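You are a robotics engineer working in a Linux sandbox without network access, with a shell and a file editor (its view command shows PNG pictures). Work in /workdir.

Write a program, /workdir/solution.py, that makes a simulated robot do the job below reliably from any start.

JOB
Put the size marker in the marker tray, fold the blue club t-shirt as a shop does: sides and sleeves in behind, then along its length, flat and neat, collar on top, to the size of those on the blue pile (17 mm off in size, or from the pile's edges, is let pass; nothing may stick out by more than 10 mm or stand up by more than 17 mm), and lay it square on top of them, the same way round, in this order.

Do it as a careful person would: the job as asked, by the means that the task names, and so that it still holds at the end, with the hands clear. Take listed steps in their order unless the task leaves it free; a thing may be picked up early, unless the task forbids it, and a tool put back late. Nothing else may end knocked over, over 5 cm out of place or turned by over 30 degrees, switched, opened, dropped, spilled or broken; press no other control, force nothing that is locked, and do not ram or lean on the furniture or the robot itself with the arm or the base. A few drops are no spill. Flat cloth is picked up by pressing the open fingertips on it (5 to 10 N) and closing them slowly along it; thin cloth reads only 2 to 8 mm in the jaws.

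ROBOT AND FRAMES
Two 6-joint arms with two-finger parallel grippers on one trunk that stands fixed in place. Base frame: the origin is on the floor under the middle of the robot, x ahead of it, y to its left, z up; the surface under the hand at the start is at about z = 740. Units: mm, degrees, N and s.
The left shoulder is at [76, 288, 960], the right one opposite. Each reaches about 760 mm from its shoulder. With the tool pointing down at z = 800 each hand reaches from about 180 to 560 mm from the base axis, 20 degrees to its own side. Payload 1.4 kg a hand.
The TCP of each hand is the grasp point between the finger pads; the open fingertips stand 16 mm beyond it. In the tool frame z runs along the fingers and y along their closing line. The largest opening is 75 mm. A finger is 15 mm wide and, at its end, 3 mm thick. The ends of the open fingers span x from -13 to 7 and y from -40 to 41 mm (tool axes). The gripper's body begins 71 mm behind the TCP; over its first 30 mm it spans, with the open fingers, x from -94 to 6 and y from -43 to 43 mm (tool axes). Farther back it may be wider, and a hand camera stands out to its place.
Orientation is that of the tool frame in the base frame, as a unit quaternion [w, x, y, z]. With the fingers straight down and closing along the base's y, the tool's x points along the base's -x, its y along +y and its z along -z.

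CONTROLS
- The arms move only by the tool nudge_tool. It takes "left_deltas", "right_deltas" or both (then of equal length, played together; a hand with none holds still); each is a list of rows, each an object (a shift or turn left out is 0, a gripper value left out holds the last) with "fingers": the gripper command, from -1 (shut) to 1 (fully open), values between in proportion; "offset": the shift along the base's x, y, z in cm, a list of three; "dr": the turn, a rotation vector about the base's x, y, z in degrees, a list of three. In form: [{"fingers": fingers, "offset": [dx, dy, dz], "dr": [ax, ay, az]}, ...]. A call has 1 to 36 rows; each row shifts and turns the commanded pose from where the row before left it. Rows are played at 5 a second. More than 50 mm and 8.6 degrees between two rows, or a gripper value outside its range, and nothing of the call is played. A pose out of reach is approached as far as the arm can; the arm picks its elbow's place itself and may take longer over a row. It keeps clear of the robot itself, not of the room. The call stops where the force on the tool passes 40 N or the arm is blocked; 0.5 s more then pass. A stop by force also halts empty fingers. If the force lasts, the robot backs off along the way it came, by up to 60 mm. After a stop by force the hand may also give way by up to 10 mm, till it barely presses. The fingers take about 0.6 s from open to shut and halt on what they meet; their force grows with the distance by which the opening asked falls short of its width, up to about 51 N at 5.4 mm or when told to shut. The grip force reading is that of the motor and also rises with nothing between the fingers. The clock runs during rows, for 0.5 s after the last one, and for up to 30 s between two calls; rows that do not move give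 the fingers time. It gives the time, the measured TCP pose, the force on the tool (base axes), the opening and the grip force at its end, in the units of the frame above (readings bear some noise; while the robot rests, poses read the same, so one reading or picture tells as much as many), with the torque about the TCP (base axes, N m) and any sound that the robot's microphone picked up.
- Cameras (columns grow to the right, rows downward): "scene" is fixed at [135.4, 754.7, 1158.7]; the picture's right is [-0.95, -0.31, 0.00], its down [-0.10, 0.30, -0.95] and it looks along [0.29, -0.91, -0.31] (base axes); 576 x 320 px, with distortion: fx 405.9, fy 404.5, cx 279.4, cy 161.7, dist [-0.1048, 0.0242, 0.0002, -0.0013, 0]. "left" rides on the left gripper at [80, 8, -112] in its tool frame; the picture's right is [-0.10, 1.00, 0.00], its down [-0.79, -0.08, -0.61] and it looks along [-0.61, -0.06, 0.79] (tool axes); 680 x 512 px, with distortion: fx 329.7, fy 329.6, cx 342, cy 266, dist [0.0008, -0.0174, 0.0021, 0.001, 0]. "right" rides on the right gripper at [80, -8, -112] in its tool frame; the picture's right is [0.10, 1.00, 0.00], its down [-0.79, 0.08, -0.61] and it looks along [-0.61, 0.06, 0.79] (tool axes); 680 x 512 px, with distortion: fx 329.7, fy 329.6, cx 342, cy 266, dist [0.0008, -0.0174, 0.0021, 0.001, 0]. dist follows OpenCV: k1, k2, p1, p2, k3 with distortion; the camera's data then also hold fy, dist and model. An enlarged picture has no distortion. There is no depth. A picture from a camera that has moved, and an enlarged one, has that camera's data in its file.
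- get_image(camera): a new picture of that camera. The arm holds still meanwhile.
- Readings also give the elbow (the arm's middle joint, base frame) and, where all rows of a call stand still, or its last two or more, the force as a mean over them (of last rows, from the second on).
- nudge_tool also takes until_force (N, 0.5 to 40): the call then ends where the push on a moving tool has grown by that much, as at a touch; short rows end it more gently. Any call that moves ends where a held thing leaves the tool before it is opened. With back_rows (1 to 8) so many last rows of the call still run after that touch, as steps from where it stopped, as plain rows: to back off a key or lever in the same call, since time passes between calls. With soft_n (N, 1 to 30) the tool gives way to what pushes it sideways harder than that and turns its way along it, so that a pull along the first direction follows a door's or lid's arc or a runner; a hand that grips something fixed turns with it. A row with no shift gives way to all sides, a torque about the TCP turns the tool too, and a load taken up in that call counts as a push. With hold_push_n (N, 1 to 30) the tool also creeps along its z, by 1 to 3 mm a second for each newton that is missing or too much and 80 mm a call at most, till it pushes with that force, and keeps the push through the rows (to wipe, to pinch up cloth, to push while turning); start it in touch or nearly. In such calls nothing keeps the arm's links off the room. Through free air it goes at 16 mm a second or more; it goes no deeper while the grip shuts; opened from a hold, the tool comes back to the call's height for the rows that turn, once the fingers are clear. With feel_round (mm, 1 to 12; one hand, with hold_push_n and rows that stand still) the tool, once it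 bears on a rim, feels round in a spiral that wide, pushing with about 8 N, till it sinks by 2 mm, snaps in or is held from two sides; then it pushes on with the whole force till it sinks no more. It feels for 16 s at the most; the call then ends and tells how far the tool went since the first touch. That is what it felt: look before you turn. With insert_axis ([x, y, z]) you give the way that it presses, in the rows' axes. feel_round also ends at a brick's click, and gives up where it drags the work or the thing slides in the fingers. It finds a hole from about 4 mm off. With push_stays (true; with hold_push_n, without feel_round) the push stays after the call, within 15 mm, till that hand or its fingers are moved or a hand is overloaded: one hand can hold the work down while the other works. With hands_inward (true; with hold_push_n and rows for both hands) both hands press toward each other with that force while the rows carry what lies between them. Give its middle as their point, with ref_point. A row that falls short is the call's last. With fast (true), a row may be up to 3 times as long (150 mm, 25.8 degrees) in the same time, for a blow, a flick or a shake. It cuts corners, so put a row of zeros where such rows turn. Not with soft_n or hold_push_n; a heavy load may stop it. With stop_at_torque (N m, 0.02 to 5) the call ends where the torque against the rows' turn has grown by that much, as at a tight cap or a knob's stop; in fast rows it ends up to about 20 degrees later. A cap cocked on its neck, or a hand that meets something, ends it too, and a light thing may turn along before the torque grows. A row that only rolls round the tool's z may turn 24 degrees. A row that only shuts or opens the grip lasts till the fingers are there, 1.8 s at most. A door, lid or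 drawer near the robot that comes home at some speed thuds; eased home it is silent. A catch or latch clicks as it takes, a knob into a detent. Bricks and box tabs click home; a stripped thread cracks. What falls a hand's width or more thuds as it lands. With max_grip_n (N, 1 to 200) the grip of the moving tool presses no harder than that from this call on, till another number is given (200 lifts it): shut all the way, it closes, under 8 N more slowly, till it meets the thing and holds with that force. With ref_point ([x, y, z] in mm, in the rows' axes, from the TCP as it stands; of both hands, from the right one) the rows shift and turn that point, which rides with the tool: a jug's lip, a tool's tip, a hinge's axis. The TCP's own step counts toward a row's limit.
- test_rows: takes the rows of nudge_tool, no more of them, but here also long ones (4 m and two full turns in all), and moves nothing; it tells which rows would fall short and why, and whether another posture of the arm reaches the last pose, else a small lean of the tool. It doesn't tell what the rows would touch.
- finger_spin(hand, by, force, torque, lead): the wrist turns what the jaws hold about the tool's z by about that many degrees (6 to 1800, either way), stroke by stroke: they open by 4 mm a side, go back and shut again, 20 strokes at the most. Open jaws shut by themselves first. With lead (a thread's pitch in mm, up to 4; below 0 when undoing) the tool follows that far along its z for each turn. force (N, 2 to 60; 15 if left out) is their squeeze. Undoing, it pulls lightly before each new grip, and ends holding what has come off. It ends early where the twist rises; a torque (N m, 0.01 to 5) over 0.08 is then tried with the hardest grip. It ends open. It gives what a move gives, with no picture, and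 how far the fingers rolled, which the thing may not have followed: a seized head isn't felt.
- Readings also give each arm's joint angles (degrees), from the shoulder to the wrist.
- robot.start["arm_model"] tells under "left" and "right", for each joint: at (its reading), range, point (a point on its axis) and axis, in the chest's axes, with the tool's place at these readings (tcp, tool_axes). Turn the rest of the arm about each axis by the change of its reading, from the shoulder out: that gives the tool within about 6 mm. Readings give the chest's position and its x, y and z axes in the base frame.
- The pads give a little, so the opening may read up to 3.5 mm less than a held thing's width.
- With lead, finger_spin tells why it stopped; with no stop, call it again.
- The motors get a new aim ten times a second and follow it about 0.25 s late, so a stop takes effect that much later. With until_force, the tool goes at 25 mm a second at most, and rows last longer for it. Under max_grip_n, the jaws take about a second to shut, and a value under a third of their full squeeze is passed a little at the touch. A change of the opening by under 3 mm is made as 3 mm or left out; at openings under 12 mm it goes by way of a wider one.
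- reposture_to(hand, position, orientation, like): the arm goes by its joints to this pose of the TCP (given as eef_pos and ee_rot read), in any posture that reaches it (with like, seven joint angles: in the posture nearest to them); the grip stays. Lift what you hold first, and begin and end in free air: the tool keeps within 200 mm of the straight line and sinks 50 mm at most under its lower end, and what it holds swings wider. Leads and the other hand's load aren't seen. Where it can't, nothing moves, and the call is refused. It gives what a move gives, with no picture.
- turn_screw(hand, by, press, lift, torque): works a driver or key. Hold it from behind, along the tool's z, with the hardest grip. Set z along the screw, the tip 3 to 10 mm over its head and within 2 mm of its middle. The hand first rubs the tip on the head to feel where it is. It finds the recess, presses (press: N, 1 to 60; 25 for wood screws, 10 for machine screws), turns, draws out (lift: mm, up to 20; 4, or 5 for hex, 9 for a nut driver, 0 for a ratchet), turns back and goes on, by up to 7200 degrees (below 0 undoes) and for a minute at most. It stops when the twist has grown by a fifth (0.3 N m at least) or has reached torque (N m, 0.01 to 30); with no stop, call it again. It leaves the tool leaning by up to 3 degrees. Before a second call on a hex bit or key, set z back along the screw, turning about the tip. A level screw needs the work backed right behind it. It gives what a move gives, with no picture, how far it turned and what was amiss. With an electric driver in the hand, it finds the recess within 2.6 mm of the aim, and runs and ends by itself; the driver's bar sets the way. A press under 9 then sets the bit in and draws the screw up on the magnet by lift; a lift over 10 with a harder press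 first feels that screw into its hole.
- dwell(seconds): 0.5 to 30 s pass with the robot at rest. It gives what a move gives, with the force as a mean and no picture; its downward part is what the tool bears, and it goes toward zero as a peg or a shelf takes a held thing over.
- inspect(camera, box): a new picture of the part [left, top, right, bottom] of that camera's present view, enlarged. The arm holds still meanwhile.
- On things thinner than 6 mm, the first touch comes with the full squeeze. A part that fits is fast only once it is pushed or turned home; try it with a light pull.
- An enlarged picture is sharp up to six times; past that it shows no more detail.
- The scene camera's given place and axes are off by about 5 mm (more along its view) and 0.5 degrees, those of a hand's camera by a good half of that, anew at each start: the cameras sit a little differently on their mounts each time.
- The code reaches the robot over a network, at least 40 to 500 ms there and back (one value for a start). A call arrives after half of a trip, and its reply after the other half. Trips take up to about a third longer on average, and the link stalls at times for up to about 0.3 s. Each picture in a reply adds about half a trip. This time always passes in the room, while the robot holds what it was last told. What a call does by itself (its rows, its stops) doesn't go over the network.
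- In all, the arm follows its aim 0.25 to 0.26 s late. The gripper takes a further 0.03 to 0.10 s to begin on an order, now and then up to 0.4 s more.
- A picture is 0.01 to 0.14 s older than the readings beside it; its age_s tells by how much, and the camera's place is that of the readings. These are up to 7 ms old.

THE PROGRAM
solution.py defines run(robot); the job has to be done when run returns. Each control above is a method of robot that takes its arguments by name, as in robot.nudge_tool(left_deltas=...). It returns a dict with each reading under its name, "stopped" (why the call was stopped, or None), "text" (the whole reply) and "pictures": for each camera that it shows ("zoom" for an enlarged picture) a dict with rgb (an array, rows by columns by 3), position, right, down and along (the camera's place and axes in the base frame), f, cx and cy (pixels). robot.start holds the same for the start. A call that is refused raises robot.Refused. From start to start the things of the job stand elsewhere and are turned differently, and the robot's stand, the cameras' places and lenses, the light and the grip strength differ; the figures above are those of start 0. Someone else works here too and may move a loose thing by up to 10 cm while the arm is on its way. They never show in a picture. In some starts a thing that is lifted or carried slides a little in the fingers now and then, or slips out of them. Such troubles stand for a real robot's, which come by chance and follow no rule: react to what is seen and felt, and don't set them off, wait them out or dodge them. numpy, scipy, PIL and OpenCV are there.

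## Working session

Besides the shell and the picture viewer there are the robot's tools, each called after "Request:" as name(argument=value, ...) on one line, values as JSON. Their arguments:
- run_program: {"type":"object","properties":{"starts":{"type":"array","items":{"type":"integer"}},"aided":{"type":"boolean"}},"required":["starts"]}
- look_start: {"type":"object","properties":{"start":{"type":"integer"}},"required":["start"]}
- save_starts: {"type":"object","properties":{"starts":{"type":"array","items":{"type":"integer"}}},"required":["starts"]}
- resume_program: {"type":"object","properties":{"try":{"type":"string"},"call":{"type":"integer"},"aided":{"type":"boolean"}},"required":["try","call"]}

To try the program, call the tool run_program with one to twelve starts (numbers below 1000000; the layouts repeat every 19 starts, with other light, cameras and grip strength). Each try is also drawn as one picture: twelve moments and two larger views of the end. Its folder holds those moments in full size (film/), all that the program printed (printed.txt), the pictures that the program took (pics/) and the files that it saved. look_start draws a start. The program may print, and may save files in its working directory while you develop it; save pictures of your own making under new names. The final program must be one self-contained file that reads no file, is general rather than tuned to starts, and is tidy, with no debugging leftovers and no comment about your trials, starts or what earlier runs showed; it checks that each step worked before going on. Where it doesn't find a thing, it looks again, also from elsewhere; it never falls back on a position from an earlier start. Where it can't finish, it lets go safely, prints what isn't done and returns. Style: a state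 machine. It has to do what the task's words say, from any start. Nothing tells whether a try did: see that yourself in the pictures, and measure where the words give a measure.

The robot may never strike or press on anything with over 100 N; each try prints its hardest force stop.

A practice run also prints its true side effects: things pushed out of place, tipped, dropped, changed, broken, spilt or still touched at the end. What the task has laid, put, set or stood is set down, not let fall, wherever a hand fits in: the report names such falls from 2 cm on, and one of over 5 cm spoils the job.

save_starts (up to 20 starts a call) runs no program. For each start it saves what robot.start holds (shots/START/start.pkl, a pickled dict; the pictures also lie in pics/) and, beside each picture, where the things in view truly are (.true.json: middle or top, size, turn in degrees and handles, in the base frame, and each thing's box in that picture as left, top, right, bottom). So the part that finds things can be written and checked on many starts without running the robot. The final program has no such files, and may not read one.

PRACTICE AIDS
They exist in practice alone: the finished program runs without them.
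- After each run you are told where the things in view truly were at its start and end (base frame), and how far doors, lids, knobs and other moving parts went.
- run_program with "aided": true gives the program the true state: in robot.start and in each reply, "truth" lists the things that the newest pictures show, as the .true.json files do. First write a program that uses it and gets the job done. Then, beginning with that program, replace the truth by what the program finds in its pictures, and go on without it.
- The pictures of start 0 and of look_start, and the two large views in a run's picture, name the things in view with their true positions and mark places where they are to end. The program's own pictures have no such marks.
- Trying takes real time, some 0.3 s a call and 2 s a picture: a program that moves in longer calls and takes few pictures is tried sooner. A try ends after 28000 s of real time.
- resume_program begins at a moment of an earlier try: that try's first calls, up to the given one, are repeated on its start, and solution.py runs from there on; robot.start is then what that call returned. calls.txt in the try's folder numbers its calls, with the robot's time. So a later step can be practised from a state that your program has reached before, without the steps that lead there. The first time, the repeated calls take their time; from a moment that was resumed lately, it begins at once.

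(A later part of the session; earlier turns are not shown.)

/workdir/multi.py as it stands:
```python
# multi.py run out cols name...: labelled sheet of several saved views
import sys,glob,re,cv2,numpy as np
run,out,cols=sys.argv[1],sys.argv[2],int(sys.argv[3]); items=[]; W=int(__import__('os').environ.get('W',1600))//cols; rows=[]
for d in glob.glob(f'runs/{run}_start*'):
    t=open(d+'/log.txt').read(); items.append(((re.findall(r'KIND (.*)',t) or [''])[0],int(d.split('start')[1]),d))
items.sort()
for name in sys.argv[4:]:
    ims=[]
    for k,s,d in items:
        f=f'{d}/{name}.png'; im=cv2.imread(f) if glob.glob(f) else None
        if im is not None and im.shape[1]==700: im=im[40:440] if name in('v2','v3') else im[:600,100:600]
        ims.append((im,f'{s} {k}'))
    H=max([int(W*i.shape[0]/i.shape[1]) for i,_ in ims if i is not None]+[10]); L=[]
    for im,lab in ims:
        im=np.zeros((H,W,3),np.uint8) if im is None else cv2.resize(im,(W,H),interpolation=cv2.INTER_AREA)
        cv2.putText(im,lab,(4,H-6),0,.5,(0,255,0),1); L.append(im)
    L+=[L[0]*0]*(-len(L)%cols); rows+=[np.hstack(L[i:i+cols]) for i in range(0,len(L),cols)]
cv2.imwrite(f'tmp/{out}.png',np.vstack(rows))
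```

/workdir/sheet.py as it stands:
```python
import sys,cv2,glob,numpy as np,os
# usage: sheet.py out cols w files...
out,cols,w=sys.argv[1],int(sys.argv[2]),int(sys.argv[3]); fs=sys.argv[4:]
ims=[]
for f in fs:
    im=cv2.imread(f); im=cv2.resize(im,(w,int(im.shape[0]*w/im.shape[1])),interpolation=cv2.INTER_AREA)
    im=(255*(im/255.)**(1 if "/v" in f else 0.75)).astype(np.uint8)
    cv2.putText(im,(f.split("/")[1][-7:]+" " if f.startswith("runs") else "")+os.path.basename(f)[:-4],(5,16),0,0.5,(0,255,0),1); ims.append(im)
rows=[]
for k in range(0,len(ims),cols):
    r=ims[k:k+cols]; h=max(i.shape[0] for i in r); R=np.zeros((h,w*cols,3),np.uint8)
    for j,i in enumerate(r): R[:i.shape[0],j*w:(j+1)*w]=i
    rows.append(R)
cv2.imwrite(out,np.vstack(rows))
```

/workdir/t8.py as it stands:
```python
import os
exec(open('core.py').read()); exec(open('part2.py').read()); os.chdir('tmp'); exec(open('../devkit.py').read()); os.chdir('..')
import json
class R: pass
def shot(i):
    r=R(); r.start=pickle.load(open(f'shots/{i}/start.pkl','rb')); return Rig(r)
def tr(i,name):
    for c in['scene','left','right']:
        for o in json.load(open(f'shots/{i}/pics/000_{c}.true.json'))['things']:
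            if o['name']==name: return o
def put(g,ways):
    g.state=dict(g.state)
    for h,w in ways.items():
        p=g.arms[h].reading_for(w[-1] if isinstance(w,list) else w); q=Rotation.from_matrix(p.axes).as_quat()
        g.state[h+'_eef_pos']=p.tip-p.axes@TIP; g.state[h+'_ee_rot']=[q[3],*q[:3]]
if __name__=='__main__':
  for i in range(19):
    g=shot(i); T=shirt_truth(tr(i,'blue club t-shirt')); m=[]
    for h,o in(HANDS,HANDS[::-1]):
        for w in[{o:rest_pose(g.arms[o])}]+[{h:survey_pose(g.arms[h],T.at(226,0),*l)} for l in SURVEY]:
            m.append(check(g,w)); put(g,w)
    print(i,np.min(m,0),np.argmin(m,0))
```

Request:
run_program(starts=[3,4,7,9,12,13,16,17,18,22,23,26], aided=true)

```text
start 3: the program ran to its end; ended at 137 s after 74 calls; force stops 0; side effects: none; picture: runs/029_start3/film.png
truly, at the start (base frame, mm): size marker middle [292.0, -254.0, 812.0], turned -92.0 degrees; tray top [555.0, -325.0, 744.0], turned -90.0 degrees; blue club t-shirt middle [484.0, 123.0, 742.0], its own corners (two of the hem, then the upper outer ends) [[275.0, 318.0, 742.0], [234.0, -13.0, 742.0], [566.0, -141.0, 743.0], [629.0, 359.0, 743.0]], the middle of its top edge [685.0, 98.0, 742.0], 100% lying open; folded club t-shirt middle [337.0, -256.0, 792.0], turned -92.0 degrees; folded club t-shirt middle [343.0, -252.0, 771.0], turned -90.0 degrees; folded club t-shirt middle [337.0, -260.0, 750.0], turned -93.0 degrees; marker tray middle [555.0, -325.0, 748.0], turned -90.0 degrees
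truly, at the end (base frame, mm): size marker middle [555.0, -320.0, 754.0], turned 180.0 degrees; tray top [555.0, -325.0, 744.0], turned -90.0 degrees; blue club t-shirt middle [319.0, -243.0, 817.0], its own corners (two of the hem, then the upper outer ends) [[395.0, -183.0, 815.0], [384.0, -323.0, 811.0], [385.0, -208.0, 824.0], [386.0, -256.0, 803.0]], the middle of its top edge [433.0, -263.0, 804.0], 29% lying open; folded club t-shirt middle [339.0, -256.0, 792.0], turned -92.0 degrees; folded club t-shirt middle [344.0, -251.0, 771.0], turned -90.0 degrees; folded club t-shirt middle [338.0, -260.0, 750.0], turned -93.0 degrees

start 4: the program ran to its end; ended at 141 s after 74 calls; force stops 0; side effects: none; picture: runs/029_start4/film.png
truly, at the start (base frame, mm): size marker middle [328.0, -300.0, 812.0], turned -87.0 degrees; tray top [605.0, -375.0, 744.0], turned -90.0 degrees; blue club t-shirt middle [513.0, 96.0, 742.0], its own corners (two of the hem, then the upper outer ends) [[259.0, 225.0, 742.0], [309.0, -104.0, 742.0], [665.0, -136.0, 743.0], [588.0, 363.0, 743.0]], the middle of its top edge [714.0, 127.0, 742.0], 100% lying open; folded club t-shirt middle [373.0, -299.0, 792.0], turned -87.0 degrees; folded club t-shirt middle [381.0, -291.0, 771.0], turned -86.0 degrees; folded club t-shirt middle [376.0, -300.0, 750.0], turned -89.0 degrees; marker tray middle [605.0, -375.0, 748.0], turned -90.0 degrees
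truly, at the end (base frame, mm): size marker middle [610.0, -374.0, 754.0], turned -1.0 degrees; tray top [605.0, -375.0, 744.0], turned -90.0 degrees; blue club t-shirt middle [355.0, -294.0, 819.0], its own corners (two of the hem, then the upper outer ends) [[442.0, -277.0, 813.0], [409.0, -339.0, 809.0], [394.0, -229.0, 819.0], [405.0, -332.0, 808.0]], the middle of its top edge [478.0, -280.0, 804.0], 27% lying open; folded club t-shirt middle [373.0, -299.0, 792.0], turned -87.0 degrees; folded club t-shirt middle [381.0, -291.0, 771.0], turned -86.0 degrees; folded club t-shirt middle [376.0, -300.0, 750.0], turned -89.0 degrees

start 7: the program ran to its end; ended at 149 s after 74 calls; force stops 0; side effects: none; picture: runs/029_start7/film.png
truly, at the start (base frame, mm): size marker middle [295.0, -206.0, 812.0], turned -95.0 degrees; tray top [555.0, -325.0, 744.0], turned -90.0 degrees; blue club t-shirt middle [477.0, 132.0, 742.0], its own corners (two of the hem, then the upper outer ends) [[234.0, 281.0, 742.0], [259.0, -51.0, 742.0], [610.0, -111.0, 743.0], [573.0, 393.0, 743.0]], the middle of its top edge [679.0, 148.0, 742.0], 100% lying open; folded club t-shirt middle [340.0, -211.0, 792.0], turned -95.0 degrees; folded club t-shirt middle [346.0, -209.0, 771.0], turned -94.0 degrees; folded club t-shirt middle [340.0, -217.0, 750.0], turned -96.0 degrees; marker tray middle [555.0, -325.0, 748.0], turned -90.0 degrees
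truly, at the end (base frame, mm): size marker middle [558.0, -321.0, 754.0], turned 180.0 degrees; tray top [555.0, -325.0, 744.0], turned -90.0 degrees; blue club t-shirt middle [326.0, -208.0, 818.0], its own corners (two of the hem, then the upper outer ends) [[405.0, -185.0, 806.0], [387.0, -245.0, 808.0], [398.0, -166.0, 823.0], [369.0, -197.0, 804.0]], the middle of its top edge [447.0, -238.0, 804.0], 28% lying open; folded club t-shirt middle [341.0, -211.0, 792.0], turned -95.0 degrees; folded club t-shirt middle [346.0, -209.0, 771.0], turned -94.0 degrees; folded club t-shirt middle [340.0, -217.0, 750.0], turned -96.0 degrees

start 9: the program ran to its end; ended at 145 s after 74 calls; force stops 0; side effects: none; picture: runs/029_start9/film.png
truly, at the start (base frame, mm): size marker middle [297.0, -262.0, 812.0], turned -86.0 degrees; tray top [555.0, -325.0, 744.0], turned -90.0 degrees; blue club t-shirt middle [500.0, 104.0, 742.0], its own corners (two of the hem, then the upper outer ends) [[292.0, 299.0, 742.0], [249.0, -31.0, 742.0], [581.0, -161.0, 743.0], [647.0, 339.0, 743.0]], the middle of its top edge [701.0, 78.0, 742.0], 100% lying open; folded club t-shirt middle [342.0, -259.0, 792.0], turned -85.0 degrees; folded club t-shirt middle [349.0, -250.0, 771.0], turned -84.0 degrees; folded club t-shirt middle [344.0, -258.0, 750.0], turned -87.0 degrees; marker tray middle [555.0, -325.0, 748.0], turned -90.0 degrees
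truly, at the end (base frame, mm): size marker middle [556.0, -322.0, 754.0], turned -180.0 degrees; tray top [555.0, -325.0, 744.0], turned -90.0 degrees; blue club t-shirt middle [330.0, -233.0, 819.0], its own corners (two of the hem, then the upper outer ends) [[387.0, -157.0, 784.0], [381.0, -283.0, 804.0], [385.0, -236.0, 808.0], [428.0, -184.0, 803.0]], the middle of its top edge [458.0, -226.0, 801.0], 30% lying open; folded club t-shirt middle [343.0, -259.0, 792.0], turned -85.0 degrees; folded club t-shirt middle [350.0, -250.0, 771.0], turned -84.0 degrees; folded club t-shirt middle [345.0, -258.0, 750.0], turned -87.0 degrees

start 12: the program ran to its end; ended at 158 s after 73 calls; force stops 0; side effects: none; picture: runs/029_start12/film.png
truly, at the start (base frame, mm): size marker middle [303.0, -279.0, 812.0], turned -105.0 degrees; tray top [555.0, -325.0, 744.0], turned -90.0 degrees; blue club t-shirt middle [525.0, 110.0, 742.0], its own corners (two of the hem, then the upper outer ends) [[274.0, 245.0, 742.0], [317.0, -86.0, 742.0], [672.0, -126.0, 743.0], [606.0, 375.0, 743.0]], the middle of its top edge [726.0, 136.0, 742.0], 100% lying open; folded club t-shirt middle [346.0, -291.0, 792.0], turned -105.0 degrees; folded club t-shirt middle [352.0, -293.0, 771.0], turned -104.0 degrees; folded club t-shirt middle [344.0, -296.0, 750.0], turned -106.0 degrees; marker tray middle [555.0, -325.0, 748.0], turned -90.0 degrees
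truly, at the end (base frame, mm): size marker middle [557.0, -323.0, 754.0], turned -179.0 degrees; tray top [555.0, -325.0, 744.0], turned -90.0 degrees; blue club t-shirt middle [340.0, -294.0, 816.0], its own corners (two of the hem, then the upper outer ends) [[418.0, -297.0, 814.0], [383.0, -340.0, 804.0], [424.0, -357.0, 803.0], [412.0, -310.0, 814.0]], the middle of its top edge [446.0, -336.0, 804.0], 31% lying open; folded club t-shirt middle [346.0, -291.0, 792.0], turned -105.0 degrees; folded club t-shirt middle [352.0, -293.0, 771.0], turned -104.0 degrees; folded club t-shirt middle [344.0, -296.0, 750.0], turned -106.0 degrees

start 13: the program ran to its end; ended at 172 s after 99 calls; force stops 0; side effects: none; picture: runs/029_start13/film.png
truly, at the start (base frame, mm): size marker middle [251.0, -256.0, 812.0], turned -90.0 degrees; tray top [505.0, -325.0, 744.0], turned -90.0 degrees; blue club t-shirt middle [451.0, 65.0, 742.0], its own corners (two of the hem, then the upper outer ends) [[208.0, 215.0, 742.0], [232.0, -117.0, 742.0], [583.0, -178.0, 743.0], [548.0, 325.0, 743.0]], the middle of its top edge [653.0, 80.0, 742.0], 100% lying open; folded club t-shirt middle [296.0, -257.0, 792.0], turned -90.0 degrees; folded club t-shirt middle [304.0, -251.0, 771.0], turned -89.0 degrees; folded club t-shirt middle [296.0, -260.0, 750.0], turned -91.0 degrees; marker tray middle [505.0, -325.0, 748.0], turned -90.0 degrees
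truly, at the end (base frame, mm): size marker middle [512.0, -324.0, 754.0], turned 180.0 degrees; tray top [505.0, -325.0, 744.0], turned -90.0 degrees; blue club t-shirt middle [275.0, -249.0, 818.0], its own corners (two of the hem, then the upper outer ends) [[344.0, -179.0, 810.0], [351.0, -280.0, 810.0], [330.0, -208.0, 824.0], [319.0, -258.0, 807.0]], the middle of its top edge [400.0, -263.0, 804.0], 29% lying open; folded club t-shirt middle [296.0, -257.0, 792.0], turned -90.0 degrees; folded club t-shirt middle [304.0, -251.0, 771.0], turned -89.0 degrees; folded club t-shirt middle [296.0, -260.0, 750.0], turned -91.0 degrees; marker tray middle [505.0, -325.0, 748.0], turned -90.0 degrees

start 16: the program ran to its end; ended at 172 s after 100 calls; force stops 0; side effects: none; picture: runs/029_start16/film.png
truly, at the start (base frame, mm): size marker middle [274.0, -232.0, 812.0], turned -90.0 degrees; tray top [555.0, -275.0, 744.0], turned -90.0 degrees; blue club t-shirt middle [478.0, 165.0, 742.0], its own corners (two of the hem, then the upper outer ends) [[245.0, 329.0, 742.0], [248.0, -4.0, 742.0], [595.0, -86.0, 743.0], [590.0, 418.0, 743.0]], the middle of its top edge [681.0, 167.0, 742.0], 100% lying open; folded club t-shirt middle [319.0, -234.0, 792.0], turned -90.0 degrees; folded club t-shirt middle [327.0, -228.0, 771.0], turned -89.0 degrees; folded club t-shirt middle [319.0, -237.0, 750.0], turned -92.0 degrees; marker tray middle [555.0, -275.0, 748.0], turned -90.0 degrees
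truly, at the end (base frame, mm): size marker middle [554.0, -268.0, 754.0], turned -180.0 degrees; tray top [555.0, -275.0, 744.0], turned -90.0 degrees; blue club t-shirt middle [313.0, -217.0, 814.0], its own corners (two of the hem, then the upper outer ends) [[365.0, -137.0, 794.0], [378.0, -299.0, 808.0], [370.0, -184.0, 818.0], [407.0, -184.0, 803.0]], the middle of its top edge [429.0, -239.0, 804.0], 32% lying open; folded club t-shirt middle [321.0, -234.0, 792.0], turned -90.0 degrees; folded club t-shirt middle [328.0, -228.0, 771.0], turned -89.0 degrees; folded club t-shirt middle [320.0, -237.0, 750.0], turned -92.0 degrees

start 17: the program ran to its end; ended at 147 s after 73 calls; force stops 0; side effects: none; picture: runs/029_start17/film.png
truly, at the start (base frame, mm): size marker middle [289.0, -290.0, 812.0], turned -82.0 degrees; tray top [555.0, -325.0, 744.0], turned -90.0 degrees; blue club t-shirt middle [470.0, 109.0, 742.0], its own corners (two of the hem, then the upper outer ends) [[211.0, 228.0, 742.0], [274.0, -98.0, 742.0], [631.0, -117.0, 743.0], [534.0, 378.0, 743.0]], the middle of its top edge [669.0, 148.0, 742.0], 100% lying open; folded club t-shirt middle [334.0, -285.0, 792.0], turned -82.0 degrees; folded club t-shirt middle [340.0, -274.0, 771.0], turned -81.0 degrees; folded club t-shirt middle [336.0, -282.0, 750.0], turned -84.0 degrees; marker tray middle [555.0, -325.0, 748.0], turned -90.0 degrees
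truly, at the end (base frame, mm): size marker middle [561.0, -325.0, 754.0], turned 0.0 degrees; tray top [555.0, -325.0, 744.0], turned -90.0 degrees; blue club t-shirt middle [317.0, -285.0, 818.0], its own corners (two of the hem, then the upper outer ends) [[380.0, -243.0, 816.0], [397.0, -318.0, 811.0], [360.0, -236.0, 828.0], [367.0, -275.0, 807.0]], the middle of its top edge [441.0, -276.0, 805.0], 28% lying open; folded club t-shirt middle [335.0, -285.0, 792.0], turned -82.0 degrees; folded club t-shirt middle [341.0, -274.0, 771.0], turned -81.0 degrees; folded club t-shirt middle [336.0, -282.0, 750.0], turned -84.0 degrees

start 18: the program ran to its end; ended at 147 s after 73 calls; force stops 0; side effects: none; picture: runs/029_start18/film.png
truly, at the start (base frame, mm): size marker middle [301.0, -294.0, 812.0], turned -78.0 degrees; tray top [555.0, -325.0, 744.0], turned -90.0 degrees; blue club t-shirt middle [471.0, 100.0, 742.0], its own corners (two of the hem, then the upper outer ends) [[226.0, 246.0, 742.0], [255.0, -86.0, 742.0], [608.0, -141.0, 743.0], [563.0, 362.0, 743.0]], the middle of its top edge [673.0, 118.0, 742.0], 100% lying open; folded club t-shirt middle [346.0, -286.0, 792.0], turned -78.0 degrees; folded club t-shirt middle [351.0, -275.0, 771.0], turned -77.0 degrees; folded club t-shirt middle [348.0, -282.0, 750.0], turned -80.0 degrees; marker tray middle [555.0, -325.0, 748.0], turned -90.0 degrees
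truly, at the end (base frame, mm): size marker middle [554.0, -326.0, 754.0], turned 1.0 degrees; tray top [555.0, -325.0, 744.0], turned -90.0 degrees; blue club t-shirt middle [326.0, -286.0, 818.0], its own corners (two of the hem, then the upper outer ends) [[410.0, -199.0, 804.0], [424.0, -323.0, 808.0], [358.0, -242.0, 826.0], [381.0, -282.0, 808.0]], the middle of its top edge [438.0, -279.0, 804.0], 28% lying open; folded club t-shirt middle [346.0, -286.0, 792.0], turned -78.0 degrees; folded club t-shirt middle [351.0, -275.0, 771.0], turned -77.0 degrees; folded club t-shirt middle [348.0, -282.0, 750.0], turned -80.0 degrees

start 22: the program ran to its end; ended at 178 s after 101 calls; force stops 0; side effects: none; picture: runs/029_start22/film.png
truly, at the start (base frame, mm): size marker middle [292.0, -254.0, 812.0], turned -92.0 degrees; tray top [555.0, -325.0, 744.0], turned -90.0 degrees; blue club t-shirt middle [484.0, 123.0, 742.0], its own corners (two of the hem, then the upper outer ends) [[275.0, 317.0, 742.0], [234.0, -13.0, 742.0], [566.0, -142.0, 743.0], [629.0, 359.0, 743.0]], the middle of its top edge [685.0, 98.0, 742.0], 100% lying open; folded club t-shirt middle [337.0, -256.0, 792.0], turned -92.0 degrees; folded club t-shirt middle [343.0, -252.0, 771.0], turned -90.0 degrees; folded club t-shirt middle [337.0, -260.0, 750.0], turned -93.0 degrees; marker tray middle [555.0, -325.0, 748.0], turned -90.0 degrees
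truly, at the end (base frame, mm): size marker middle [558.0, -323.0, 754.0], turned -179.0 degrees; tray top [555.0, -325.0, 744.0], turned -90.0 degrees; blue club t-shirt middle [321.0, -249.0, 817.0], its own corners (two of the hem, then the upper outer ends) [[396.0, -218.0, 809.0], [408.0, -298.0, 811.0], [389.0, -213.0, 818.0], [367.0, -262.0, 810.0]], the middle of its top edge [439.0, -262.0, 821.0], 27% lying open; folded club t-shirt middle [338.0, -256.0, 792.0], turned -92.0 degrees; folded club t-shirt middle [344.0, -252.0, 771.0], turned -90.0 degrees; folded club t-shirt middle [337.0, -260.0, 750.0], turned -93.0 degrees

start 23: the program ran to its end; ended at 187 s after 100 calls; force stops 0; side effects: none; picture: runs/029_start23/film.png
truly, at the start (base frame, mm): size marker middle [328.0, -300.0, 812.0], turned -87.0 degrees; tray top [605.0, -375.0, 744.0], turned -90.0 degrees; blue club t-shirt middle [513.0, 96.0, 742.0], its own corners (two of the hem, then the upper outer ends) [[259.0, 225.0, 742.0], [309.0, -104.0, 742.0], [665.0, -136.0, 743.0], [588.0, 363.0, 743.0]], the middle of its top edge [714.0, 126.0, 742.0], 100% lying open; folded club t-shirt middle [373.0, -299.0, 792.0], turned -87.0 degrees; folded club t-shirt middle [381.0, -291.0, 771.0], turned -86.0 degrees; folded club t-shirt middle [376.0, -300.0, 750.0], turned -89.0 degrees; marker tray middle [605.0, -375.0, 748.0], turned -90.0 degrees
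truly, at the end (base frame, mm): size marker middle [612.0, -374.0, 754.0], turned -2.0 degrees; tray top [605.0, -375.0, 744.0], turned -90.0 degrees; blue club t-shirt middle [366.0, -307.0, 818.0], its own corners (two of the hem, then the upper outer ends) [[434.0, -277.0, 815.0], [411.0, -346.0, 804.0], [446.0, -316.0, 803.0], [430.0, -288.0, 805.0]], the middle of its top edge [483.0, -310.0, 804.0], 30% lying open; folded club t-shirt middle [373.0, -299.0, 792.0], turned -87.0 degrees; folded club t-shirt middle [381.0, -291.0, 771.0], turned -86.0 degrees; folded club t-shirt middle [376.0, -300.0, 750.0], turned -89.0 degrees

start 26: the program ran to its end; ended at 174 s after 99 calls; force stops 0; side effects: none; picture: runs/029_start26/film.png
truly, at the start (base frame, mm): size marker middle [295.0, -206.0, 812.0], turned -95.0 degrees; tray top [555.0, -325.0, 744.0], turned -90.0 degrees; blue club t-shirt middle [477.0, 132.0, 742.0], its own corners (two of the hem, then the upper outer ends) [[234.0, 281.0, 742.0], [259.0, -51.0, 742.0], [610.0, -111.0, 743.0], [573.0, 393.0, 743.0]], the middle of its top edge [679.0, 148.0, 742.0], 100% lying open; folded club t-shirt middle [340.0, -211.0, 792.0], turned -95.0 degrees; folded club t-shirt middle [346.0, -209.0, 771.0], turned -94.0 degrees; folded club t-shirt middle [340.0, -217.0, 750.0], turned -96.0 degrees; marker tray middle [555.0, -325.0, 748.0], turned -90.0 degrees
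truly, at the end (base frame, mm): size marker middle [558.0, -327.0, 754.0], turned -179.0 degrees; tray top [555.0, -325.0, 744.0], turned -90.0 degrees; blue club t-shirt middle [317.0, -208.0, 819.0], its own corners (two of the hem, then the upper outer ends) [[374.0, -173.0, 816.0], [388.0, -253.0, 808.0], [367.0, -159.0, 826.0], [358.0, -207.0, 808.0]], the middle of its top edge [436.0, -223.0, 804.0], 28% lying open; folded club t-shirt middle [340.0, -211.0, 792.0], turned -95.0 degrees; folded club t-shirt middle [346.0, -209.0, 771.0], turned -94.0 degrees; folded club t-shirt middle [340.0, -217.0, 750.0], turned -96.0 degrees
```

```bash
cd /workdir; W=1800 python3 multi.py 029 a 6 v6 s6 && for d in runs/029_start*; do echo $d $(grep KIND $d/log.txt); grep -E "^(strip|hang|over|end|span|outline)|FAULT" $d/log.txt | cut -c1-150; done
```

```text
runs/029_start12 KIND t50 r18
strip [-219   20 -229  -31  111   55  105  -47] neck [200  -7] top 764.0 corners [ 214  -56  193   87 -224   88 -220  -88]
span 100 77.5375714021011 moved [ 4.2 31.2] [  2.7 -46.2]
hang [  6  17 -36 -34  19  -8  18 -10] neck [34 -8] top 1050.0 corners [  63  -97   55  101    2   92   19 -100]
over [108  21  63 -41 116 -22 121  -6] neck [132   4] top 1055.0 corners [ 166   99   83   69   54  -37  153 -105]
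end [ 71  13  48 -38  92 -44  69  -1] neck [108 -18] top 837.0 corners [  91  110 -100   90 -107  -73   79 -126]
outline (96, -88) (94, -100) (99, -113) (100, -122) (98, -114)
runs/029_start13 KIND t56 r12
strip [-221   56 -227  -22  113   68  106  -42] neck [201   0] top 764.0 corners [ 197  -75  193   90 -223  109 -223  -82]
span 112 90.85662664540345 moved [ 5.4 39.7] [ -0.6 -50.9]
hang [ -2  70  12 -12  25  60 -21   4] neck [25 -1] top 1047.0 corners [ 54 -70  65 100 -32  84 -17 -58]
over [ 95  55 114 -24 123  50  82  -8] neck [120  -5] top 1060.0 corners [155 -74 164  89  64  74  85 -68]
     FAULT -108 852 [-42.1  -2.6  -0.4 -38.9   0.    0. ] [0.  2.2 0.  0.  1.6 0.  0. ]
end [ 48  78  55 -23  34  49  23  -1] neck [104  -6] top 841.0 corners [ 104  -83   79  110 -109   90 -114  -86]
outline (87, -89) (92, -89) (99, -88) (103, -86) (99, -85)
runs/029_start16 KIND t56 r0
strip [-220   34 -223  -18  119   52  110  -72] neck [204  -9] top 761.0 corners [ 196  -87  199   79 -216   98 -222  -82]
span 112 93.50409566279313 moved [ 8.6 28.7] [ -0.2 -64.2]
hang [-26 112  13 -42  21  45  -6  44] neck [28 -2] top 1049.0 corners [ 71 104 -36 106 -34 -65  61 -73]
over [ 66 106 108 -51 117  45 101  51] neck [125   3] top 1053.0 corners [175 101  58 100  60 -71 153 -75]
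end [ 46  97  59 -65  51  50  88  50] neck [110  -5] top 836.0 corners [  97  -91   83  139 -102   88 -115  -69]
outline (92, -90) (104, -91) (112, -99) (118, -96) (103, -93)
runs/029_start17 KIND t50 r18
strip [-215    3 -217  -69  117   41  122  -75] neck [208 -15] top 766.0 corners [ 198  -93  200   74 -219   73 -206 -114]
span 100 86.7520490638764 moved [12.8 24.7] [  3.7 -61.6]
hang [-12  36  -8 -37  14  51 -28   5] neck [14 -2] top 1046.0 corners [ 55  73 -46  71 -65 -37  40 -76]
over [ 83  22 107 -45 106  48  77   2] neck [116  -2] top 1060.0 corners [150 -82 153  63  58  66  51 -47]
end [ 51  35  58 -41  33  45  34   5] neck [107  -6] top 841.0 corners [ 100  -87   99   90 -112   86 -110  -80]
outline (87, -87) (88, -90) (87, -89) (89, -92) (86, -94)
runs/029_start18 KIND t56 r12
strip [-224   19 -229  -56  111   43  112  -67] neck [200  -7] top 763.0 corners [ 184  -92  193   82 -227   88 -224 -101]
span 112 105.06031293539753 moved [13.7 50.9] [  5.2 -53.8]
hang [ -6  70  12 -36  27  46 -12 -12] neck [27 -6] top 1045.0 corners [ 63 -74  35  95 -47  85 -32 -58]
over [101  59 115 -52 120  40  92 -16] neck [133  -1] top 1058.0 corners [149 -95 154  84  62  83  82 -78]
end [ 81  72  69 -52  21  41  35  -3] neck [ 91 -12] top 841.0 corners [  82 -100   83   99 -113   87 -116  -83]
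outline (87, -85) (92, -91) (96, -94) (101, -96) (99, -101)
runs/029_start22 KIND t44 r0
strip [-223   32 -229  -38  119   60  108  -67] neck [200  -6] top 765.0 corners [ 189  -83  197   81 -222  100 -223  -94]
span 88 77.00439262679114 moved [ 9.4 30.9] [ -2.  -45.2]
hang [-11  24  13 -17  38  55 -18   2] neck [48  4] top 1050.0 corners [ 63  72 -26  77 -40 -33  53 -71]
over [ 90  30 114 -26 140  58  82   8] neck [145   8] top 1055.0 corners [160  84  89  85  62 -32 151 -60]
end [ 58  40  72 -39  50  45  30  -5] neck [102  -2] top 846.0 corners [  94   95 -108   90 -107  -75   86  -88]
outline (95, -88) (96, -88) (95, -90) (98, -93) (95, -91)
runs/029_start23 KIND t44 r12
strip [-219   21 -232  -45  110   44  112  -72] neck [201  -3] top 766.0 corners [ 196  -79  197   78 -223   90 -221  -89]
span 88 78.66524281071504 moved [ 6.4 38.4] [  0.6 -40. ]
hang [  4  17 -44 -51  23  -9  -6  -4] neck [42 -8] top 1053.0 corners [ 66  67  -9  74 -54 -57  69 -91]
over [104  16  56 -53 120  -9  93   1] neck [141   6] top 1058.0 corners [169 -87 152  78  86  69  47 -60]
end [ 62  19  35 -49  72 -21  57   8] neck [109 -17] top 843.0 corners [  94 -104  103   88 -100   83 -111  -73]
outline (84, -86) (83, -102) (82, -114) (85, -107) (84, -101)
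runs/029_start26 KIND t56 r24
strip [-222   40 -229  -42  116   57  112  -63] neck [202  -3] top 763.0 corners [ 193  -80  194   86 -223   95 -225  -97]
span 112 84.75196176067276 moved [ 5.7 31.6] [  1.6 -52.9]
hang [-16  33   6  -9  28  63 -11  13] neck [48 10] top 1053.0 corners [ 76  12  19  93 -59   3   5 -78]
over [ 73  37 101 -14 119  68  81  15] neck [153  12] top 1058.0 corners [171  15 140  89  49  67 104 -86]
end [ 31  41  51 -38  22  54  18   6] neck [97 -4] top 842.0 corners [  93   86 -103   91 -113  -89   95  -87]
outline (101, -77) (96, -90) (95, -94) (94, -91) (89, -90)
runs/029_start3 KIND t56 r24
strip [-220   23 -230  -22  117   54  118  -65] neck [202 -10] top 764.0 corners [ 196  -83  197   84 -221   92 -223  -84]
span 112 92.74439966557026 moved [ 9.  33.4] [  0.9 -58.9]
hang [-20  63   3 -34  13  41 -21  -9] neck [ 21 -17] top 1056.0 corners [ 75 -68  47  89 -39  86 -44 -50]
over [ 87  65 102 -32 110  54  85  -4] neck [114   4] top 1057.0 corners [167  82  61  94  49 -42 160 -59]
end [ 55  75  49 -65  46  50  49   2] neck [96 -4] top 841.0 corners [  78  124 -111   87 -115  -71   93  -88]
outline (89, -91) (98, -91) (104, -94) (112, -94) (112, -95)
runs/029_start4 KIND t44 r24
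strip [-226   17 -234  -49  103   54  116  -69] neck [202  -5] top 765.0 corners [ 196  -82  195   85 -226   87 -224  -95]
span 88 72.37242112414958 moved [ 8.7 26.7] [ -1.8 -44.9]
hang [ -5   2 -25 -19  16  58  -5 -10] neck [18 14] top 1052.0 corners [ 66  40   9  89 -77  -7  13 -75]
over [ 97   2  86 -18 114  62  98  -7] neck [118  21] top 1059.0 corners [166  47 103  89  31 -12 109 -78]
end [ 70  18  34 -42  25  69  30 -35] neck [106  13] top 843.0 corners [ 106  -67  101  101 -106   86 -116  -70]
outline (92, -81) (91, -84) (94, -83) (94, -83) (96, -71)
runs/029_start7 KIND t44 r12
strip [-226   40 -225  -18  121   60  107  -61] neck [201  -3] top 762.0 corners [ 194  -79  195   85 -225   95 -225  -86]
span 88 75.78654756212201 moved [ 3.6 30.3] [  0.5 -45.4]
hang [-14  29   2 -16  37  57 -32   5] neck [17 -6] top 1057.0 corners [ 61  69 -16  77 -48 -28  47 -79]
over [100  43 107 -12 138  66  76  22] neck [120  18] top 1056.0 corners [169  87  76  78  93 -71 156 -54]
end [ 62  32  50 -30  54  50  28  16] neck [109 -18] top 839.0 corners [ 106   80 -103   89 -118  -77  104  -96]
outline (95, -84) (95, -90) (92, -92) (88, -96) (83, -99)
runs/029_start9 KIND t44 r24
strip [-224   20 -214  -17  114   45  107  -61] neck [199   7] top 770.0 corners [ 191  -77  193   91 -227   88 -229  -84]
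span 88 67.84135727204587 moved [12.8 20.1] [ -1.4 -46. ]
hang [-41  87  -5 -20  22  23   3  68] neck [57 43] top 1049.0 corners [105 106  19 134 -43 -34  44 -71]
over [ 55 100  85 -13 112  26 102  72] neck [149  54] top 1053.0 corners [209  97 126 134  48 -28 108 -84]
end [ 54  98  37 -27  45  19  92  67] neck [118  23] top 855.0 corners [  96  -64   68  144 -102   80 -113  -72]
outline (89, -84) (101, -85) (117, -87) (126, -86) (120, -85)
```

View /workdir/tmp/a.png

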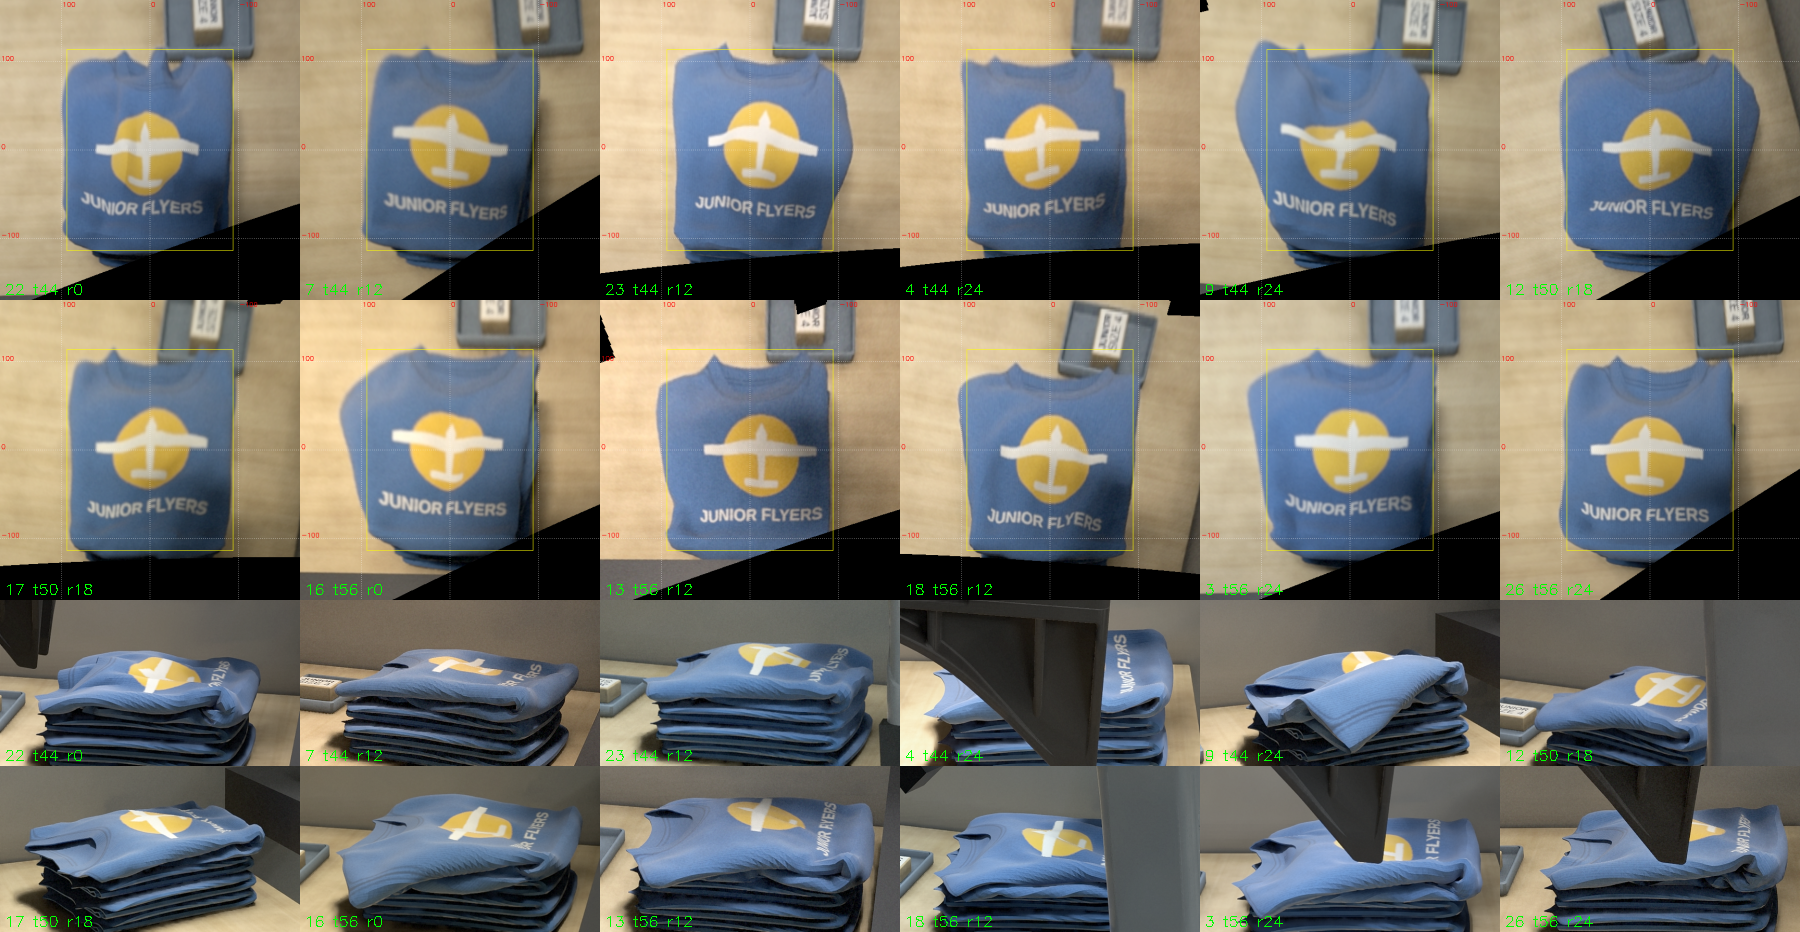

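```bash
cd /workdir; for s in 4 7 17 26 22 18 13 3 9 16 12 23; do d=runs/029_start$s; echo "== $s $(grep KIND $d/log.txt) $(grep 'found v4' $d/log.txt | cut -c9-70)"; sed -n '/found v4/,$p' $d/log.txt | grep -E "hover (left|right)" | tr -d '\n'; echo;  sed -n '/found v4/,$p' $d/log.txt | grep -E "\[(near|pinch|lift|reclose)" | sed 's/{.*}//; s/t=[0-9.]* rt=[0-9]*//' | cut -c1-170; done
```

```text
== 4 KIND t44 r24  [488.8  25.    3.1] [ 89.5  87.4 -87.5  86.2] off [ 8.8  5.  
    hover left [  0.9 -10.    0. ] 79 40    hover right [-3.   0.4  0. ] 202 154
57 [near]   | l [465.6  56.9 753.8] F[0 3 1] w40.0 g0.1 | r [463.8 -21.3 752.7] F[-4 -4  3] w40.0 g0.0
58 [pinch  push10 n4 wait7]  stopped in row 9 (left hand): the held thing left the tool; the comman | l [471.7  52.2 748.1] F[0 3 4] w18.3 g1.3 | r [466.6 -20.9 745. ] F[
59 [reclose]   | l [471.6  51.  748.9] F[1 1 2] w5.2 g52.3 | r [466.3 -21.  745.3] F[3 0 4] w5.2 g52.7
60 [lift]   | l [ 477.    58.3 1035.9] F[ 1 -1 -2] w5.2 g52.0 | r [ 483.9  -23.7 1035.7] F[-1  1 -3] w5.2 g51.4
== 7 KIND t44 r12  [477.1  37.    1. ] [ 88.7  92.9 -90.   81.6] off [ 7.1 17.  
    hover left [  1.9 -11.3   0. ] 62 14    hover right [-4.3  4.3  0. ] 201 146
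57 [near]   | l [453.5  75.6 750.7] F[-1  8  1] w39.8 g0.2 | r [448.6  -5.1 752.9] F[ 2 -8  2] w39.8 g0.1
58 [pinch  push10 n4 wait7]  stopped in row 9 (left hand): the held thing left the tool; the comman | l [456.9  73.5 746.6] F[0 4 5] w18.8 g2.9 | r [453.9  -2.6 745.8] F[
59 [reclose]   | l [456.4  72.8 747.2] F[0 6 2] w6.4 g27.9 | r [453.8  -2.9 746.5] F[-2 -4  4] w5.0 g56.6
60 [lift]   | l [ 468.2   79.1 1034.5] F[ 0  0 -1] w6.4 g27.1 | r [ 466.4   -4.4 1040.9] F[-4 -1 -2] w5.0 g56.8
== 17 KIND t50 r18  [465.6  40.5   3. ] [ 90.6  86.  -89.1  86.6] off [-4.4 20.5 
    hover left [  8.4 -10.6   0. ] 74 49    hover right [  1.  -12.6   0. ] 263 190
57 [near]   | l [448.5  75.4 755.7] F[0 1 2] w39.8 g0.1 | r [444.3 -24.8 753. ] F[1 0 1] w39.8 g0.0
58 [pinch  push10 n4 wait7]   | l [452.8  64.1 744.7] F[ 0  2 13] w5.5 g38.0 | r [449.3 -22.6 743. ] F[ 2  1 12] w5.9 g33.6
59 [lift]   | l [ 459.9   80.5 1025.7] F[ 0 -1 -1] w5.5 g38.0 | r [ 463.8  -24.9 1029.2] F[ 0  1 -2] w5.5 g33.2
== 26 KIND t56 r24  [479.7  34.1   0.5] [ 88.8  92.8 -88.7  92. ] off [ 9.7 14.1 
    hover left [  1.2 -11.3   0. ] 58 57    hover right [-1.7  3.1  0. ] 202 176
83 [near]   | l [458.2  75.6 755.1] F[-1  0  1] w40.0 g0.1 | r [455.5 -17.3 753.6] F[-1 -1  1] w40.0 g0.0
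84 [pinch  push10 n4 wait7]   | l [461.1  66.  745.4] F[ 0  2 11] w3.9 g22.1 | r [457.8 -18.6 741.6] F[ 0  0 11] w6.2 g36.3
85 [lift]   | l [ 470.2   80.5 1028.8] F[ 0 -4 -1] w3.9 g21.2 | r [ 470.2  -18.3 1035. ] F[-2  3 -2] w6.0 g35.3
== 22 KIND t44 r0  [478.6  32.8   1.5] [ 88.2  92.4 -90.3  86.8] off [ 8.6 12.8 
    hover left [  1.  -11.4   0. ] 89 48    hover right [-3.4  2.1  0. ] 194 133
84 [near]   | l [456.3  69.3 752.5] F[-1  6  1] w39.6 g1.1 | r [450.9 -10.2 752.4] F[ 2 -6  2] w39.9 g0.1
85 [pinch  push10 n4 wait7]  stopped in row 9 (left hand): the held thing left the tool; the comman | l [462.5  66.7 746.7] F[0 3 4] w18.2 g1.7 | r [453.3  -8.7 743.9] F[
86 [reclose]   | l [463.7  66.4 747.8] F[-1  3  3] w3.6 g57.4 | r [453.   -9.8 744.2] F[-1 -4  4] w5.9 g35.0
87 [lift]   | l [ 467.7   71.  1035.2] F[ 1 -1 -1] w3.6 g57.9 | r [ 467.4  -12.7 1035.6] F[4 2 1] w5.0 g58.4
== 18 KIND t56 r12  [481.5  25.    3.4] [ 89.5  85.9 -88.7  97.2] off [11.5  5.  
    hover left [6.  8.4 0. ] 122 67    hover right [2.6 2.6 0. ] 264 202
57 [near]   | l [464.   79.5 755.1] F[0 0 1] w39.6 g0.1 | r [464.6 -34.9 754.9] F[ 0 -1  1] w39.6 g0.1
58 [pinch  push10 n4 wait7]   | l [468.2  69.4 745.4] F[ 0  2 11] w8.1 g10.9 | r [466.6 -35.5 741.7] F[ 1  1 11] w8.4 g10.8
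59 [lift]   | l [ 474.7   83.3 1026.6] F[ 1 -1 -1] w7.7 g8.2 | r [ 481.8  -32.9 1030.2] F[4 2 2] w7.9 g8.4
== 13 KIND t56 r12  [477.9  30.1   0.8] [ 88.4 102.3 -89.1  76.2] off [ 7.9 10.1 
    hover left [ 0.4 -3.6  0. ] 81 55    hover right [-2.3  3.4  0. ] 226 189
83 [near]   | l [454.6  94.1 753.9] F[0 0 1] w40.0 g0.1 | r [451.2  -8.5 752.4] F[ 0 -1  2] w39.8 g0.1
84 [pinch  push10 n4 wait7]   | l [458.7  82.6 744.3] F[-2  2 12] w6.0 g35.8 | r [453.5  -8.  741.6] F[0 1 9] w6.0 g32.5
85 [lift]   | l [ 467.1   98.2 1029.4] F[-4 -2 -1] w6.0 g35.4 | r [ 464.7   -8.9 1028.8] F[2 2 0] w5.8 g32.2
== 3 KIND t56 r24  [474.4  31.4   1.8] [ 88.5  91.8 -90.   77.6] off [ 4.4 11.4 
    hover left [  3.5 -10.    0. ] 59 46    hover right [-1.7 -3.3  0. ] 240 226
58 [near]   | l [454.4  81.9 755.9] F[0 0 1] w39.7 g0.2 | r [451.  -19.4 752.9] F[2 0 2] w40.0 g0.1
59 [pinch  push10 n4 wait7]   | l [458.5  71.6 743.6] F[-1  3 12] w4.2 g58.1 | r [452.2 -20.8 740. ] F[ 2  1 11] w6.4 g40.8
60 [lift]   | l [ 463.2   85.8 1026.1] F[ 0 -2 -1] w3.8 g58.1 | r [ 467.9  -19.8 1035.7] F[-5  0 -3] w6.4 g39.6
== 9 KIND t44 r24  [479.6  37.2  -1.5] [ 91.4  90.1 -91.5  95.1] off [ 9.6 17.2 
    hover left [  6.  -12.1   0. ] 98 19    hover right [-1.9 -3.9  0. ] 294 179
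58 [near]   | l [464.2  65.3 754.5] F[0 0 2] w39.4 g0.0 | r [453.  -12.5 752.6] F[-1 -1  0] w40.0 g0.0
59 [pinch  push10 n4 wait7]   | l [468.9  55.1 746.5] F[-1  4 11] w2.9 g52.1 | r [452.9 -10.7 742. ] F[-3 -3 11] w4.1 g13.4
60 [lift]   | l [ 473.6   70.3 1027. ] F[-1 -1 -1] w2.9 g52.4 | r [ 475.7  -16.2 1034.9] F[-2  0 -2] w3.8 g11.7
== 16 KIND t56 r0  [473.7  36.9   0.9] [ 87.4  91.2 -90.9  82. ] off [ 3.7 16.9 
    hover left [  3.8 -18.    0. ] 61 10    hover right [-1.4 -0.1  0. ] 164 157
83 [near]   | l [455.4  77.8 755. ] F[1 2 2] w39.6 g0.0 | r [446.3 -16.3 753.9] F[ 0 -3 -1] w40.0 g0.1
84 [pinch  push10 n4 wait7]  stopped in row 9 (left hand): the held thing left the tool; the comman | l [456.5  69.8 747. ] F[-1  3  4] w18.8 g3.8 | r [450.  -18.3 741.6]
85 [reclose]   | l [458.6  70.5 748.2] F[0 4 2] w3.6 g6.1 | r [448.5 -22.3 742.5] F[-1 -4  2] w6.0 g30.5
86 [lift]   | l [ 464.2   75.  1034.6] F[ 1  1 -2] w2.4 g52.1 | r [ 464.3  -19.8 1033.4] F[ 1  0 -1] w5.2 g52.4
== 12 KIND t50 r18  [479.3  27.5   2.1] [ 90.2  93.8 -89.   80.1] off [ 9.3  7.5 
    hover left [-0.5 -5.3  0. ] 65 43    hover right [-0.7  3.3  0. ] 232 139
57 [near]   | l [453.8  75.1 753. ] F[0 1 2] w39.4 g0.0 | r [458.7 -12.2 753.9] F[ 1 -1  1] w40.0 g0.0
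58 [pinch  push10 n4 wait7]   | l [457.9  64.6 745.9] F[-2  3 13] w3.5 g58.0 | r [460.  -12.8 742.5] F[ 1  0 15] w3.2 g58.2
59 [lift]   | l [ 463.7   79.8 1027.5] F[ 0 -1 -2] w3.5 g57.8 | r [ 470.8  -13.1 1030.2] F[-1  0 -3] w3.0 g58.3
== 23 KIND t44 r12  [486.8  27.1   2.4] [ 88.8  88.2 -89.1  82.5] off [ 6.8  7.1 
    hover left [-0.8  8.5  0. ] 86 25    hover right [-1.8 -0.8  0. ] 225 186
83 [near]   | l [462.   79.4 754.2] F[-1 -1  2] w39.9 g0.0 | r [462.5 -13.9 754.5] F[ 0 -1  1] w39.6 g0.1
84 [pinch  push10 n4 wait7]  stopped in row 10 (right hand): the held thing left the tool; the comm | l [467.2  68.3 747.8] F[0 0 3] w13.3 g0.1 | r [464.8 -11.  744.8] F[
85 [reclose]   | l [467.6  67.6 748.1] F[-2  2  2] w6.0 g21.0 | r [464.8 -10.9 745.1] F[2 0 4] w3.9 g13.5
86 [lift]   | l [ 477.9   74.9 1034.7] F[ 1 -1 -2] w4.8 g52.2 | r [ 481.3  -12.8 1038.2] F[-2  0 -1] w3.8 g13.5
```

```bash
cd /workdir && cat t9.py | head -30; ls runs/029_start16/pics | grep png | tail -12; ls runs/029_start7/pics | grep png | tail -12
```

```text
exec(open('t8.py').read().split("if __name__")[0])
import glob
from PIL import Image
def pic(f):
    d=json.load(open(f[:-4]+'.json')); d['rgb']=np.array(Image.open(f).convert('RGB')); return d
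def views_of(run,i,opening=75):
    g=shot(i); st=g.state; out=[]
    mounts={h:g.hand_view(h,st['pictures'][h]).mount for h in HANDS}
    for f in sorted(glob.glob(run+'/pics/*_left.png')+glob.glob(run+'/pics/*_right.png')):
        h=f[:-4].split('_')[-1]; d=pic(f); v=View(d); axes=v.axes@mounts[h][1].T; tip=v.centre-axes@mounts[h][0]
        q=Rotation.from_matrix(axes).as_quat(); g.state=dict(st); g.state[h+'_eef_pos']=tip-axes@TIP; g.state[h+'_ee_rot']=[q[3],*q[:3]]
        v=g.hand_view(h,d); v.name=os.path.basename(f); out.append(v)
    return g,out
087_right.png
096_left.png
097_right.png
098_scene.png
100_left.png
101_right.png
108_scene.png
111_scene.png
116_scene.png
119_right.png
120_scene.png
121_zoom.png
056_right.png
066_left.png
067_right.png
068_scene.png
070_left.png
071_right.png
079_scene.png
082_scene.png
087_scene.png
090_right.png
091_scene.png
092_zoom.png
```

```bash
cd /workdir && python3 sheet.py tmp/a.png 3 600 runs/029_start16/pics/100_left.png runs/029_start16/pics/101_right.png runs/029_start16/pics/096_left.png runs/029_start7/pics/070_left.png runs/029_start7/pics/071_right.png runs/029_start7/pics/067_right.png; cat t8.py | head -30
```

```text
import os
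exec(open('core.py').read()); exec(open('part2.py').read()); os.chdir('tmp'); exec(open('../devkit.py').read()); os.chdir('..')
import json
class R: pass
def shot(i):
    r=R(); r.start=pickle.load(open(f'shots/{i}/start.pkl','rb')); return Rig(r)
def tr(i,name):
    for c in['scene','left','right']:
        for o in json.load(open(f'shots/{i}/pics/000_{c}.true.json'))['things']:
            if o['name']==name: return o
def put(g,ways):
    g.state=dict(g.state)
    for h,w in ways.items():
        p=g.arms[h].reading_for(w[-1] if isinstance(w,list) else w); q=Rotation.from_matrix(p.axes).as_quat()
        g.state[h+'_eef_pos']=p.tip-p.axes@TIP; g.state[h+'_ee_rot']=[q[3],*q[:3]]
if __name__=='__main__':
  for i in range(19):
    g=shot(i); T=shirt_truth(tr(i,'blue club t-shirt')); m=[]
    for h,o in(HANDS,HANDS[::-1]):
        for w in[{o:rest_pose(g.arms[o])}]+[{h:survey_pose(g.arms[h],T.at(226,0),*l)} for l in SURVEY]:
            m.append(check(g,w)); put(g,w)
    print(i,np.min(m,0),np.argmin(m,0))
```

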